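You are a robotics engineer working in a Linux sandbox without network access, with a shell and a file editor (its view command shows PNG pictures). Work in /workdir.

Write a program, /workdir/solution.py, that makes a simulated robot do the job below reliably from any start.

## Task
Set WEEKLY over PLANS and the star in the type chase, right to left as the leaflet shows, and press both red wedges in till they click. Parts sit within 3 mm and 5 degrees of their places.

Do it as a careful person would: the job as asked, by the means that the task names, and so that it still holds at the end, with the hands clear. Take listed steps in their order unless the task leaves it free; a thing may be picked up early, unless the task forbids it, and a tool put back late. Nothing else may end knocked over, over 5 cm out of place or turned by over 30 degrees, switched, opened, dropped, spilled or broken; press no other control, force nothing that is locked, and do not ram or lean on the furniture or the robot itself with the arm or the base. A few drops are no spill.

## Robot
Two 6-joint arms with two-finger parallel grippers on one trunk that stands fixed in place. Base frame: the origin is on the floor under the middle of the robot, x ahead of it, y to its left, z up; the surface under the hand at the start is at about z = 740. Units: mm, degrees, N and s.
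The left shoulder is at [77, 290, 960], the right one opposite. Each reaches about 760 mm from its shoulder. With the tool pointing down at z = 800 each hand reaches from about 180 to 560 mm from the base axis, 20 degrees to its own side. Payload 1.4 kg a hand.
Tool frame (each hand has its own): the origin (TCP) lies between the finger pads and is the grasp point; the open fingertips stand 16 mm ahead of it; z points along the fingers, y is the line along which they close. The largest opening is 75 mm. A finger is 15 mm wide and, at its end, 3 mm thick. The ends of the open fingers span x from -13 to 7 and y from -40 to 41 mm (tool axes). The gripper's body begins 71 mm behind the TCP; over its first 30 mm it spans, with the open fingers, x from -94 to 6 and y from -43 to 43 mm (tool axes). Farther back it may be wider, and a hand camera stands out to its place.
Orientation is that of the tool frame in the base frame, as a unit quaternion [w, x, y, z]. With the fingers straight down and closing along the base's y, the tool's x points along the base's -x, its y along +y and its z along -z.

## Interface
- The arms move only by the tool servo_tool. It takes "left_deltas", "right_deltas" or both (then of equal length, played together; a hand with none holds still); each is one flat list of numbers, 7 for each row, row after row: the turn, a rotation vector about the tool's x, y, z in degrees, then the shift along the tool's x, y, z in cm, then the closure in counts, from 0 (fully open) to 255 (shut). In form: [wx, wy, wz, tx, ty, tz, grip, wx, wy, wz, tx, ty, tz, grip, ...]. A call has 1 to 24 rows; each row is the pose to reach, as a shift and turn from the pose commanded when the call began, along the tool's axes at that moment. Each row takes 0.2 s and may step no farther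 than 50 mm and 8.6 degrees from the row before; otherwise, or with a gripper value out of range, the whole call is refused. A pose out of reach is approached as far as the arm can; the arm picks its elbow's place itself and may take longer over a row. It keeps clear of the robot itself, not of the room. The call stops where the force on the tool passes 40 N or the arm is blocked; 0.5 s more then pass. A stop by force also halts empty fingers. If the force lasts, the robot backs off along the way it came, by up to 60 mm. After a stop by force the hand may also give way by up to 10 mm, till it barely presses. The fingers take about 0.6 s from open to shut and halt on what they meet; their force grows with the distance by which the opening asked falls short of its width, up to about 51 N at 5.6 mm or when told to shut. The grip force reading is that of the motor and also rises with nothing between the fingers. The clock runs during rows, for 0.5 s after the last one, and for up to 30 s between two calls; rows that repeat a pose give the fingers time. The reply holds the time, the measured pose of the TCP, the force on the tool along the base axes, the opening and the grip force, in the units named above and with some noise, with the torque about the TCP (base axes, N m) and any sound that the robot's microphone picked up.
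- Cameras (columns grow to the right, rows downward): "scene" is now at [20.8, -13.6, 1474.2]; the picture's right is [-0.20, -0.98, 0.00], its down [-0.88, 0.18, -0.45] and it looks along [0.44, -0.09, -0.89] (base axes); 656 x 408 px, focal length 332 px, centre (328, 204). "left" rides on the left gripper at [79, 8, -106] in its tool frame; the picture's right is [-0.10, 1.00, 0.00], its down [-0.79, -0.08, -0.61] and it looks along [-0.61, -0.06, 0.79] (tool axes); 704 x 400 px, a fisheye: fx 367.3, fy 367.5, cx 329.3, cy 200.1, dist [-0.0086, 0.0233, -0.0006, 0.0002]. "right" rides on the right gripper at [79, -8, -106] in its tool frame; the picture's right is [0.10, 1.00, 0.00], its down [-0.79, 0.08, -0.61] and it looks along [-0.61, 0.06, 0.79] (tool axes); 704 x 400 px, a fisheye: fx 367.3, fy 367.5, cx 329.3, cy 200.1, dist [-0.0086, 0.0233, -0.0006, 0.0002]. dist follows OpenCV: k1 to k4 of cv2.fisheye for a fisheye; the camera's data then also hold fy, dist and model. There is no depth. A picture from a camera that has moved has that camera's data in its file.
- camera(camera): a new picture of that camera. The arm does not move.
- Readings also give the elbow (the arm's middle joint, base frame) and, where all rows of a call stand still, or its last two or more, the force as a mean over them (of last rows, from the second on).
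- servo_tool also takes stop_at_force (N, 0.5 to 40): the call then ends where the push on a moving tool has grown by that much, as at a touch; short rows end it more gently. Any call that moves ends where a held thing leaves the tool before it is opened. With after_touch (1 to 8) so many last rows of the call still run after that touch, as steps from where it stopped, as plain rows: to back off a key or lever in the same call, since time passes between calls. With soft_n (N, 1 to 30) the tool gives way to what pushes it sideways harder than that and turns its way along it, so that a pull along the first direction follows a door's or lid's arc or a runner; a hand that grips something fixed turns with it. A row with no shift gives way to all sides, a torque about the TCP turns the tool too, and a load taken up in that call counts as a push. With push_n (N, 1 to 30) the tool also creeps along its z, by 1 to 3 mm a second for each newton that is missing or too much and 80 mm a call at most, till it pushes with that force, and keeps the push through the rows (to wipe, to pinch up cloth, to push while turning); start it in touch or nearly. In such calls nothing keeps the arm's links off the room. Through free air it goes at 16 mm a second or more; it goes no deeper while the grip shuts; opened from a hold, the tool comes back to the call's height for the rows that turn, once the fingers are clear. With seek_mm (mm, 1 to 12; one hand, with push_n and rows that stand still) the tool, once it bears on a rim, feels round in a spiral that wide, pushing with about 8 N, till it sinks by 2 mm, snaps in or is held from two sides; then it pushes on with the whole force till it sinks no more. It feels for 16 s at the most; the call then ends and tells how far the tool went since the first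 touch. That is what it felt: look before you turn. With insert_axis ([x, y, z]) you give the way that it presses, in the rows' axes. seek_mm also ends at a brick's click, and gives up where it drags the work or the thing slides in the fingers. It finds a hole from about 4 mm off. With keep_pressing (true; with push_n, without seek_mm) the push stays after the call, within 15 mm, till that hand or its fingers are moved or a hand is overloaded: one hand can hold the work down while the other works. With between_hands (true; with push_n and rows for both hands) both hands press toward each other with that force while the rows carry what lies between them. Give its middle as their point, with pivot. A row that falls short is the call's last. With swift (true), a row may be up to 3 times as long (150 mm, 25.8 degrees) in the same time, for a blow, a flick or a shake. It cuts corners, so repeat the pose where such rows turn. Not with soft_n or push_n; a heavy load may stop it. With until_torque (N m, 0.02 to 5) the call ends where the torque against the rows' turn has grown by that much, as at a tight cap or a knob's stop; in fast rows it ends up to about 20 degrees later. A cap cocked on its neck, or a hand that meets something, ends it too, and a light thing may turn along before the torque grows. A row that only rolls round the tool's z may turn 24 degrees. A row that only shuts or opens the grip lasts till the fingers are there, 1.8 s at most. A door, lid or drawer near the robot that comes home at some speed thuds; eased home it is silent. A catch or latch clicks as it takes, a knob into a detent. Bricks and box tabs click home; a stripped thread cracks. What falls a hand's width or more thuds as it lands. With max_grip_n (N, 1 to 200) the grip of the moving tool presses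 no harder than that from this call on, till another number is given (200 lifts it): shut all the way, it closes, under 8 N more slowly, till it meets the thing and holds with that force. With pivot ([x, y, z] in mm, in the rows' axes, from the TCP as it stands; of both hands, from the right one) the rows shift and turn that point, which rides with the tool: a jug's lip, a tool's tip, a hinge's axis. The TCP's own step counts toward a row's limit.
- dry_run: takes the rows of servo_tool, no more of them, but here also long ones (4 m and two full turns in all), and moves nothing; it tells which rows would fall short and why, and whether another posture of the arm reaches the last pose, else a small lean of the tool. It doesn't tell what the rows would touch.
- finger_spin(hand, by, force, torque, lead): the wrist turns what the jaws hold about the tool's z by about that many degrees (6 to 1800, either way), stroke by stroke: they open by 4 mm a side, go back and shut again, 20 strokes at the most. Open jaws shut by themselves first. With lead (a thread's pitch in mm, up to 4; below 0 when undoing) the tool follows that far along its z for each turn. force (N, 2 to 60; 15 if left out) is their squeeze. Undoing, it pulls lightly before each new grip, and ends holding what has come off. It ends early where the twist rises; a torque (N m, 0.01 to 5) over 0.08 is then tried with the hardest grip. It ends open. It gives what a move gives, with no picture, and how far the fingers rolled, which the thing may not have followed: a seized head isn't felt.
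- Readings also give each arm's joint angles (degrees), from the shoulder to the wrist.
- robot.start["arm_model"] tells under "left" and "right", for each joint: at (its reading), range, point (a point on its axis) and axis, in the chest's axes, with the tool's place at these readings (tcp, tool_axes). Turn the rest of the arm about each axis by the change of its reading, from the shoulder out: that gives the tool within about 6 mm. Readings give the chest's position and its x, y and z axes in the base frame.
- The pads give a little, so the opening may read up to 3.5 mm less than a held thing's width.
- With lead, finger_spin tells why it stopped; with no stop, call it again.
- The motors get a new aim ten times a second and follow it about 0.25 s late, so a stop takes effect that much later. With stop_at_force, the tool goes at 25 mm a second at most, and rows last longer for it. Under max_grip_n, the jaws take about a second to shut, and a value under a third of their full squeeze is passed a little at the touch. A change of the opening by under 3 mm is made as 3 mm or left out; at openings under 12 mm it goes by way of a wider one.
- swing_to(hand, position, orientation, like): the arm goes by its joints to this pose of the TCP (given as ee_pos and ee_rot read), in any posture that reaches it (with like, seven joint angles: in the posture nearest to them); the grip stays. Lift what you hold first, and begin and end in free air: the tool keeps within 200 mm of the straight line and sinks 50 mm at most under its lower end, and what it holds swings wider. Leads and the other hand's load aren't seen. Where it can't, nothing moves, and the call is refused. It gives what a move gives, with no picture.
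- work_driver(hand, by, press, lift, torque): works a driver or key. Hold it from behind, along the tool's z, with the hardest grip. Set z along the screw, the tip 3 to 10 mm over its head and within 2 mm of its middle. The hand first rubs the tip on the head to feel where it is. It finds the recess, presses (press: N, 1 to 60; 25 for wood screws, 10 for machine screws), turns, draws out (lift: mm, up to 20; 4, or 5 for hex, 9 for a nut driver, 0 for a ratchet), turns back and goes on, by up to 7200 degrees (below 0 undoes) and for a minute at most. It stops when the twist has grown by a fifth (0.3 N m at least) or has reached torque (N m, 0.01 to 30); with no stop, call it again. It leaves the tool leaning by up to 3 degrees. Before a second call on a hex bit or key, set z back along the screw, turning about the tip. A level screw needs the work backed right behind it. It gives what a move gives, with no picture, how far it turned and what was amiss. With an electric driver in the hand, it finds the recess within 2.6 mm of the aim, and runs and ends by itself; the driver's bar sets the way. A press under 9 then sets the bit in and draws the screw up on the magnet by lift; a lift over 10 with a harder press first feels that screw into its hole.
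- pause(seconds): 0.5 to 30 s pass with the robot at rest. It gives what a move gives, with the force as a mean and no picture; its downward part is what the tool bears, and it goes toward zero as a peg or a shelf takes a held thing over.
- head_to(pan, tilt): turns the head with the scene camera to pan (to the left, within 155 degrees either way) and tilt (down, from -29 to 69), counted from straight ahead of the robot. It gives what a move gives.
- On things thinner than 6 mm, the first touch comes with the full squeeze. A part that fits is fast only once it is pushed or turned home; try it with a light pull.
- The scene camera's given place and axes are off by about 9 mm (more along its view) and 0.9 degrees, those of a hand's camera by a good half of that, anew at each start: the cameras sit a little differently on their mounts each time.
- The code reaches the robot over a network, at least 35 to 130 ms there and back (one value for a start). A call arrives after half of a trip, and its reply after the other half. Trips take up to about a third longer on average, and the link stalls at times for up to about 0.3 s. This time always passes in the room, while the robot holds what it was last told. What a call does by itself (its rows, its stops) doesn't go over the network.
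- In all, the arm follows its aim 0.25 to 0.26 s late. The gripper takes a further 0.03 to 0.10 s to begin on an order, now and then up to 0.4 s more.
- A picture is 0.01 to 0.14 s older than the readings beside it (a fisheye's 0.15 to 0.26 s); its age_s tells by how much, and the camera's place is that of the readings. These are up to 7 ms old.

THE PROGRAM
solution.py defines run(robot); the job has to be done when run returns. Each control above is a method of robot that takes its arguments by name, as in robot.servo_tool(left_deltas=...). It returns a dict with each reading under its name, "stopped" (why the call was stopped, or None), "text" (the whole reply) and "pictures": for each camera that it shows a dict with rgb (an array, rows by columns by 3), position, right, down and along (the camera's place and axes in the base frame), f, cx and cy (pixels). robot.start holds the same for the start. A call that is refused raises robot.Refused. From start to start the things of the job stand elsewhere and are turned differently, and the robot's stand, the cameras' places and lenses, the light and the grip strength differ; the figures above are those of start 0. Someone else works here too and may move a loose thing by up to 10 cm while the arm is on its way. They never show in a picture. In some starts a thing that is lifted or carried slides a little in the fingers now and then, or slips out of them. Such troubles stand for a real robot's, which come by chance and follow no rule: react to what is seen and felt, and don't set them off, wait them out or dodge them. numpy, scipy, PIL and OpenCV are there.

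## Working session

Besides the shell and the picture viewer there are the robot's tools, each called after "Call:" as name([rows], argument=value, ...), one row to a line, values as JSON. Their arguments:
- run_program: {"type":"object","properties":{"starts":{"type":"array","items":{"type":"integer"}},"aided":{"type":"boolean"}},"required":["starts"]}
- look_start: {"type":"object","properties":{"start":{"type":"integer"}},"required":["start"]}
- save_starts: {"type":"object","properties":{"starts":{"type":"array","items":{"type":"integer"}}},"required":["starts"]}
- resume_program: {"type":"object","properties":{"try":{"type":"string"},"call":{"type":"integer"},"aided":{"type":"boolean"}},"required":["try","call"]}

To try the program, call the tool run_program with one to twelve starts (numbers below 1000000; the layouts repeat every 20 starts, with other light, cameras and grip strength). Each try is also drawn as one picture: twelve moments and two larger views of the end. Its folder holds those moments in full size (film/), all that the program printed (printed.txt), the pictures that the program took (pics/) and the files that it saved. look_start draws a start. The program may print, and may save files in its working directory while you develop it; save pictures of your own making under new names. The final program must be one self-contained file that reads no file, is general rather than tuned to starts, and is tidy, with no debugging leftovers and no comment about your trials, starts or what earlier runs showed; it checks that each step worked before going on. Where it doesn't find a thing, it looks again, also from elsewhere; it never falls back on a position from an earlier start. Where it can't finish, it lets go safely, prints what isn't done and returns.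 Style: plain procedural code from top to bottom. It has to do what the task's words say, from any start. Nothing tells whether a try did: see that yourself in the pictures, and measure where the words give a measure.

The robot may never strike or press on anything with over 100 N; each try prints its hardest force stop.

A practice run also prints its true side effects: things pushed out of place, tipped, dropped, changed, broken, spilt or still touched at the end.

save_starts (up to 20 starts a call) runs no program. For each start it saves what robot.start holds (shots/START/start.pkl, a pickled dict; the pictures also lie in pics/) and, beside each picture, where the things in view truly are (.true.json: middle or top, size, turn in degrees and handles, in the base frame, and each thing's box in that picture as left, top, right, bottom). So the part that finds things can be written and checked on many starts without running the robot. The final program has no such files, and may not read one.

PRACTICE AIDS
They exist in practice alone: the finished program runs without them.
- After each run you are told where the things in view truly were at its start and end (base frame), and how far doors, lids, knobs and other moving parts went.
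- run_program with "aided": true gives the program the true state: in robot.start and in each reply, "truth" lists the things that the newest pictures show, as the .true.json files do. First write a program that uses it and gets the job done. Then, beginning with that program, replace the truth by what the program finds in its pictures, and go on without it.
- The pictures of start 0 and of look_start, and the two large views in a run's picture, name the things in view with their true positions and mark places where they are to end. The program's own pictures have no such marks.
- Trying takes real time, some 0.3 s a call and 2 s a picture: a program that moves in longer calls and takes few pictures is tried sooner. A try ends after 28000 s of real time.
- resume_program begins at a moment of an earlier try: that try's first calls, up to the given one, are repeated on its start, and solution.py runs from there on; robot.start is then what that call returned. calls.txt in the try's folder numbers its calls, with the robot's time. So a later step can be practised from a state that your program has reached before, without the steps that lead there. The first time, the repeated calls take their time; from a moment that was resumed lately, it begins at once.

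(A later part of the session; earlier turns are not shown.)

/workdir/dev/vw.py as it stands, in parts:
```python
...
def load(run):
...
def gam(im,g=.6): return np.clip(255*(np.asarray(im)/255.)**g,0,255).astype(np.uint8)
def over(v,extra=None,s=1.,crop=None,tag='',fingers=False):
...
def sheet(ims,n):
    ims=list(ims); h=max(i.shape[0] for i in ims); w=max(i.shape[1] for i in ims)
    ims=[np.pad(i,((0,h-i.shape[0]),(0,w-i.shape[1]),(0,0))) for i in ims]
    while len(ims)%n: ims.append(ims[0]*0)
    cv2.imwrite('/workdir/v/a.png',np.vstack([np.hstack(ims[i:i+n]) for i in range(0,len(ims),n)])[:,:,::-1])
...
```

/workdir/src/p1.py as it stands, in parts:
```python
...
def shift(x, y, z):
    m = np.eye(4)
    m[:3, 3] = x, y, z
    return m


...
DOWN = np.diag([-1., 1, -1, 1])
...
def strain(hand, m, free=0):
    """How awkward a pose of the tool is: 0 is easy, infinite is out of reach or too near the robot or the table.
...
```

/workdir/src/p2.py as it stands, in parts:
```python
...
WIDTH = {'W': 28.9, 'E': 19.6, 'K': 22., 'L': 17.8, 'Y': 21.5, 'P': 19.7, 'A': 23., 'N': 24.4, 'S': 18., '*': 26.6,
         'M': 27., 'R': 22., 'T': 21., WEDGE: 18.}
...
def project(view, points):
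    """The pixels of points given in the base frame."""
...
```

View /workdir/v/a.png

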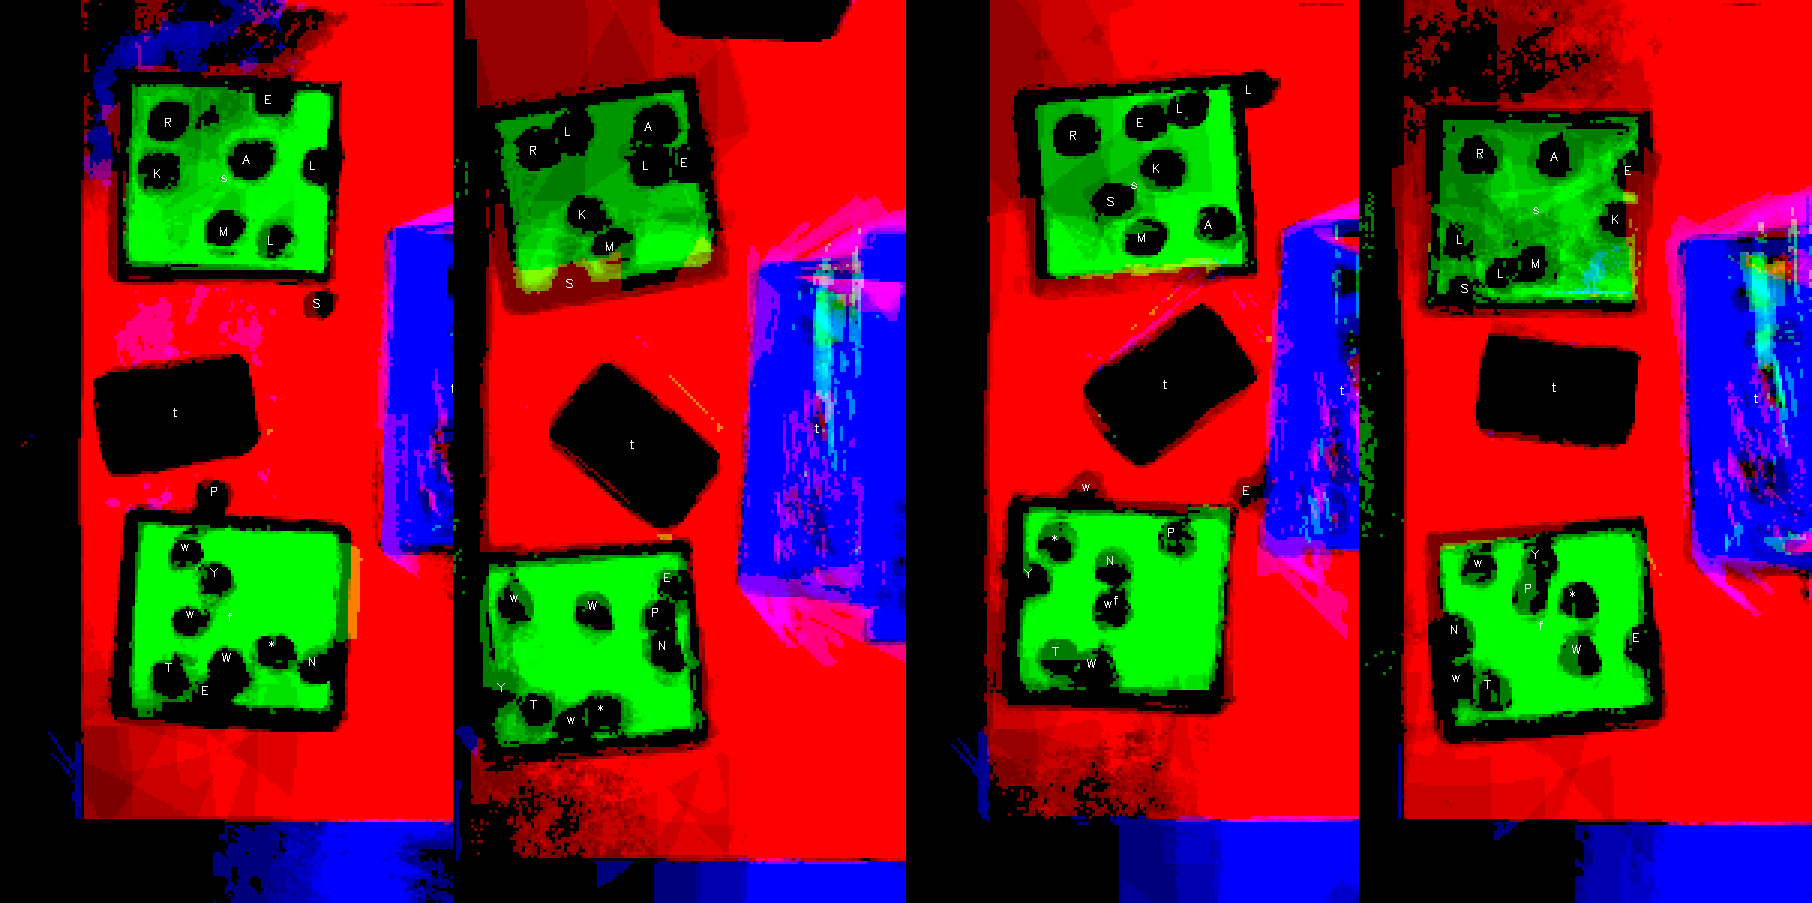

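```bash
cd /workdir/dev; export OMP_NUM_THREADS=1 OPENBLAS_NUM_THREADS=1; cat > t1.py <<'E'
from vw import *
for run in ('009_start7','009_start10','009_start18','009_start12'):
    T,c=pickle.load(open(f'/workdir/runs/{run}/truth.pkl','rb'))
    for t in T:
        if t['name'] not in WIDTH: print({k:v for k,v in t.items() if k!='box'})
V=load('009_start12'); m=shift(400,100,780)@DOWN
t=time.time()
for i in range(1000): strain('left',m)
print(time.time()-t)
E
python3 t1.py; cat ../runs/008_start0/notes.txt | grep -E "part|inhand|RESULT|====" | cut -c1-130 | head -60
```

```text
{'name': 'type chase', 'centre': [375.0, -50.0, 750.0], 'size': [178.0, 104.0, 20.0], 'yaw': 170.0, 'tilt': 0, 'foot_top_z': [740.0, 760.0]}
{'name': 'second type tray', 'centre': [439.0, -363.0, 745.0], 'size': [260.0, 280.0, 11.0], 'yaw': -88.0, 'tilt': 0, 'foot_top_z': [740.0, 751.0]}
{'name': 'type leaflet', 'centre': [746.0, -82.0, 873.0], 'size': [420.0, 193.0, 265.0], 'yaw': -88.0, 'tilt': 0, 'foot_top_z': [740.0, 1005.0]}
{'name': 'first type tray', 'centre': [449.0, 223.0, 745.0], 'size': [260.0, 280.0, 11.0], 'yaw': -86.0, 'tilt': 0, 'foot_top_z': [740.0, 751.0]}
{'name': 'type chase', 'centre': [380.0, -7.0, 750.0], 'size': [178.0, 104.0, 20.0], 'yaw': 39.0, 'tilt': 0, 'foot_top_z': [740.0, 760.0]}
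{'name': 'type leaflet', 'centre': [627.0, -29.0, 873.0], 'size': [420.0, 193.0, 265.0], 'yaw': -87.0, 'tilt': 0, 'foot_top_z': [740.0, 1005.0]}
{'name': 'folded teal t-shirt', 'centre': [530.0, -655.0, 771.0], 'size': [189.0, 229.0, 21.0], 'yaw': -89.0, 'tilt': 0, 'foot_top_z': [761.0, 782.0]}
{'name': 'type chase', 'centre': [487.0, -88.0, 750.0], 'size': [178.0, 104.0, 20.0], 'yaw': 145.0, 'tilt': 0, 'foot_top_z': [740.0, 760.0]}
{'name': 'second type tray', 'centre': [445.0, -354.0, 745.0], 'size': [260.0, 280.0, 11.0], 'yaw': -95.0, 'tilt': 0, 'foot_top_z': [740.0, 751.0]}
{'name': 'type leaflet', 'centre': [723.0, -80.0, 873.0], 'size': [420.0, 193.0, 265.0], 'yaw': -87.0, 'tilt': 0, 'foot_top_z': [740.0, 1005.0]}
{'name': 'first type tray', 'centre': [422.0, 200.0, 745.0], 'size': [260.0, 280.0, 11.0], 'yaw': -87.0, 'tilt': 0, 'foot_top_z': [740.0, 751.0]}
{'name': 'type chase', 'centre': [402.0, -83.0, 750.0], 'size': [178.0, 104.0, 20.0], 'yaw': -173.0, 'tilt': 0, 'foot_top_z': [740.0, 760.0]}
{'name': 'type leaflet', 'centre': [671.0, -69.0, 873.0], 'size': [420.0, 193.0, 265.0], 'yaw': -91.0, 'tilt': 0, 'foot_top_z': [740.0, 1005.0]}
{'name': 'second type tray', 'centre': [376.0, -321.0, 745.0], 'size': [260.0, 280.0, 11.0], 'yaw': -88.0, 'tilt': 0, 'foot_top_z': [740.0, 751.0]}
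{'name': 'first type tray', 'centre': [384.0, 234.0, 745.0], 'size': [260.0, 280.0, 11.0], 'yaw': -95.0, 'tilt': 0, 'foot_top_z': [740.0, 751.0]}
0.14887046813964844
 101.5 #52 p19 ===== E right 0.18 1 0
 104.8 #54 p20 part 0.63 [0.1 0.2 1.5 1.4 1.6 1.6]
 120.1 #64 p22 inhand 0.54 [-0.1  2.3  0.  -1.1  0.6 -1.3] [0.2 0.4 0.3 0.3 0.1 0.5]
 133.6 #75 p24 RESULT E 0.67 [-0.4  2.3  0.1 -1.1 -0.3  0.4]
 133.6 #75 p24 ===== K right 0.00 0 0
 139.9 #78 p25 part 0.69 [ 0.1 -0.3  0.8 -0.4 -2.3  0. ]
 151.6 #86 p27 inhand 0.43 [ 0.2 -1.8 -0.1 -2.  -0.5  2.7] [0.3 0.5 0.3 0.3 0.1 0.5]
 163.8 #96 p29 RESULT K 0.48 [-2.1  0.3 -0.7  3.8 -0.3  2. ]
 163.8 #96 p29 ===== L right 0.00 0 0
 173.1 #100 p30 part 0.65 [ 0.1  0.   0.9 -1.6  1.4  1. ]
 188.4 #109 p32 inhand 0.18 [-0.   2.7  0.  -1.2 -0.2  0.6] [0.3 2.4 0.3 0.9 0.2 1.3]
 200.7 #119 p34 RESULT L 0.58 [-1.9 -2.4 -1.1  2.4 -0.9  3.6]
 200.7 #119 p34 ===== Y left 0.00 0 0
 216.6 #125 p35 part 0.63 [-0.1  0.1  0.9  0.3 -0.3  1.5]
 226.7 #132 p37 inhand 0.37 [-0.  -1.1 -0.   2.  -0.1  0.7] [0.3 0.6 0.3 0.4 0.1 0.7]
 241.3 #144 p39 RESULT Y 0.53 [-4.4  0.2 -2.7  0.1  4.7  2. ]
 241.3 #144 p39 ===== P left 2.97 0 -25
 246.0 #147 p40 part 0.52 [-0.2 -0.2  1.5 -1.7  0.7  1.6]
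 255.6 #154 p42 inhand 0.53 [ 0.2 -0.9 -0.1 -0.   0.1 -1.2] [0.2 0.6 0.3 0.5 0.1 0.3]
 267.8 #164 p44 RESULT P 0.46 [ 1.5 -0.5 -0.6 -4.7  0.3  3.1]
 267.8 #164 p44 ===== L right 4.50 0 15
 283.4 #170 p45 part 0.49 [-0.1 -0.   1.3 -0.  -0.6  2.3]
 294.8 #178 p47 inhand 0.23 [ 0.   4.6 -0.  -0.7  0.   0.6] [0.3 2.4 0.3 0.9 0.3 1.9]
 313.2 #193 p49 RESULT L 0.15 [-1.   0.   0.   5.6 -6.2 -1.9]
 313.2 #193 p49 ===== A right 0.01 0 0
 321.9 #197 p50 part 0.72 [ 0.2 -0.1  1.6 -2.5  2.6  1.4]
 342.6 #211 p52 inhand 0.45 [-0.  -1.1  0.1  0.  -0.5 -2. ] [0.3 0.4 0.3 0.3 0.1 0.5]
 361.2 #226 p54 RESULT A 0.13 [-3.1  0.4 -2.  -1.2 -1.3  0.4]
 361.2 #226 p54 ===== N left 1.02 0 -10
 373.0 #231 p55 part 0.65 [ 0.   0.1  1.3 -0.5 -0.7  1.5]
 382.8 #238 p57 inhand 0.34 [-0.  -5.  -0.  -1.1 -0.   0.7] [0.3 0.4 0.2 0.3 0.1 0.4]
 394.9 #248 p59 RESULT N 0.50 [-0.5  1.4 -1.2 -1.1 -0.2  0.9]
 394.9 #248 p59 ===== S right 0.00 1 0
 410.8 #255 p60 part 0.70 [-0.1  0.3  0.8  2.1 -1.   0.2]
 424.5 #265 p62 inhand 0.57 [-0.2  0.8  0.   0.3  0.6 -0.9] [0.3 0.5 0.3 0.3 0.1 0.5]
 437.9 #276 p64 RESULT S 0.53 [ 1.5  7.   1.1  0.7  0.4 -0.5]
 437.9 #276 p64 ===== wedge left 0.00 0 0
 454.2 #282 p65 part 0.53 [-0.  -0.   1.4 -1.5 -0.9  0.7]
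 464.9 #290 p67 inhand 0.18 [ 0.  -0.2 -0.   0.9 -0.   0.6] [0.3 4.  0.3 1.6 0.3 2.6]
 479.5 #303 p70 RESULT wedge 0.23 [-0.8 -0.6  0.3 -1.7 -0.3 12.1]
 479.5 #303 p70 ===== wedge left 0.00 0 0
 484.2 #306 p71 part 0.41 [-0.  -0.   1.3 -0.   0.2  0.7]
 497.6 #316 p73 inhand 0.01 [-0.  -0.2  0.   1.   0.   0.6] [0.3 4.  0.3 1.6 0.3 2.6]
 512.2 #329 p76 RESULT wedge 0.16 [ 2.3  0.  -1.4 -3.   3.3 -0.5]
```

```bash
cd /workdir/dev; export OMP_NUM_THREADS=1 OPENBLAS_NUM_THREADS=1; cat > t1.py <<'E'
from vw import *
V=load('008_start0'); ims=[]
for i in (22,27,32,37,42,47,52,57,62,67,73):
    v=V[i]; n,m=v.extra[0]; c=project(v,m[:3,3]).astype(int)
    crop=(c[0]-65,c[1]-70,c[0]+65,c[1]+60)
    im=cv2.resize(gam(v.rgb,.45),None,fx=2.2,fy=2.2,interpolation=cv2.INTER_CUBIC)[int(crop[1]*2.2):int(crop[3]*2.2),int(crop[0]*2.2):int(crop[2]*2.2)]
    ims.append(im); ims.append(over(v,[(n,m)],2.2,crop,tag=f'{i} {n}'))
sheet(ims,6)
E
python3 t1.py
```

```text
(no output)
```

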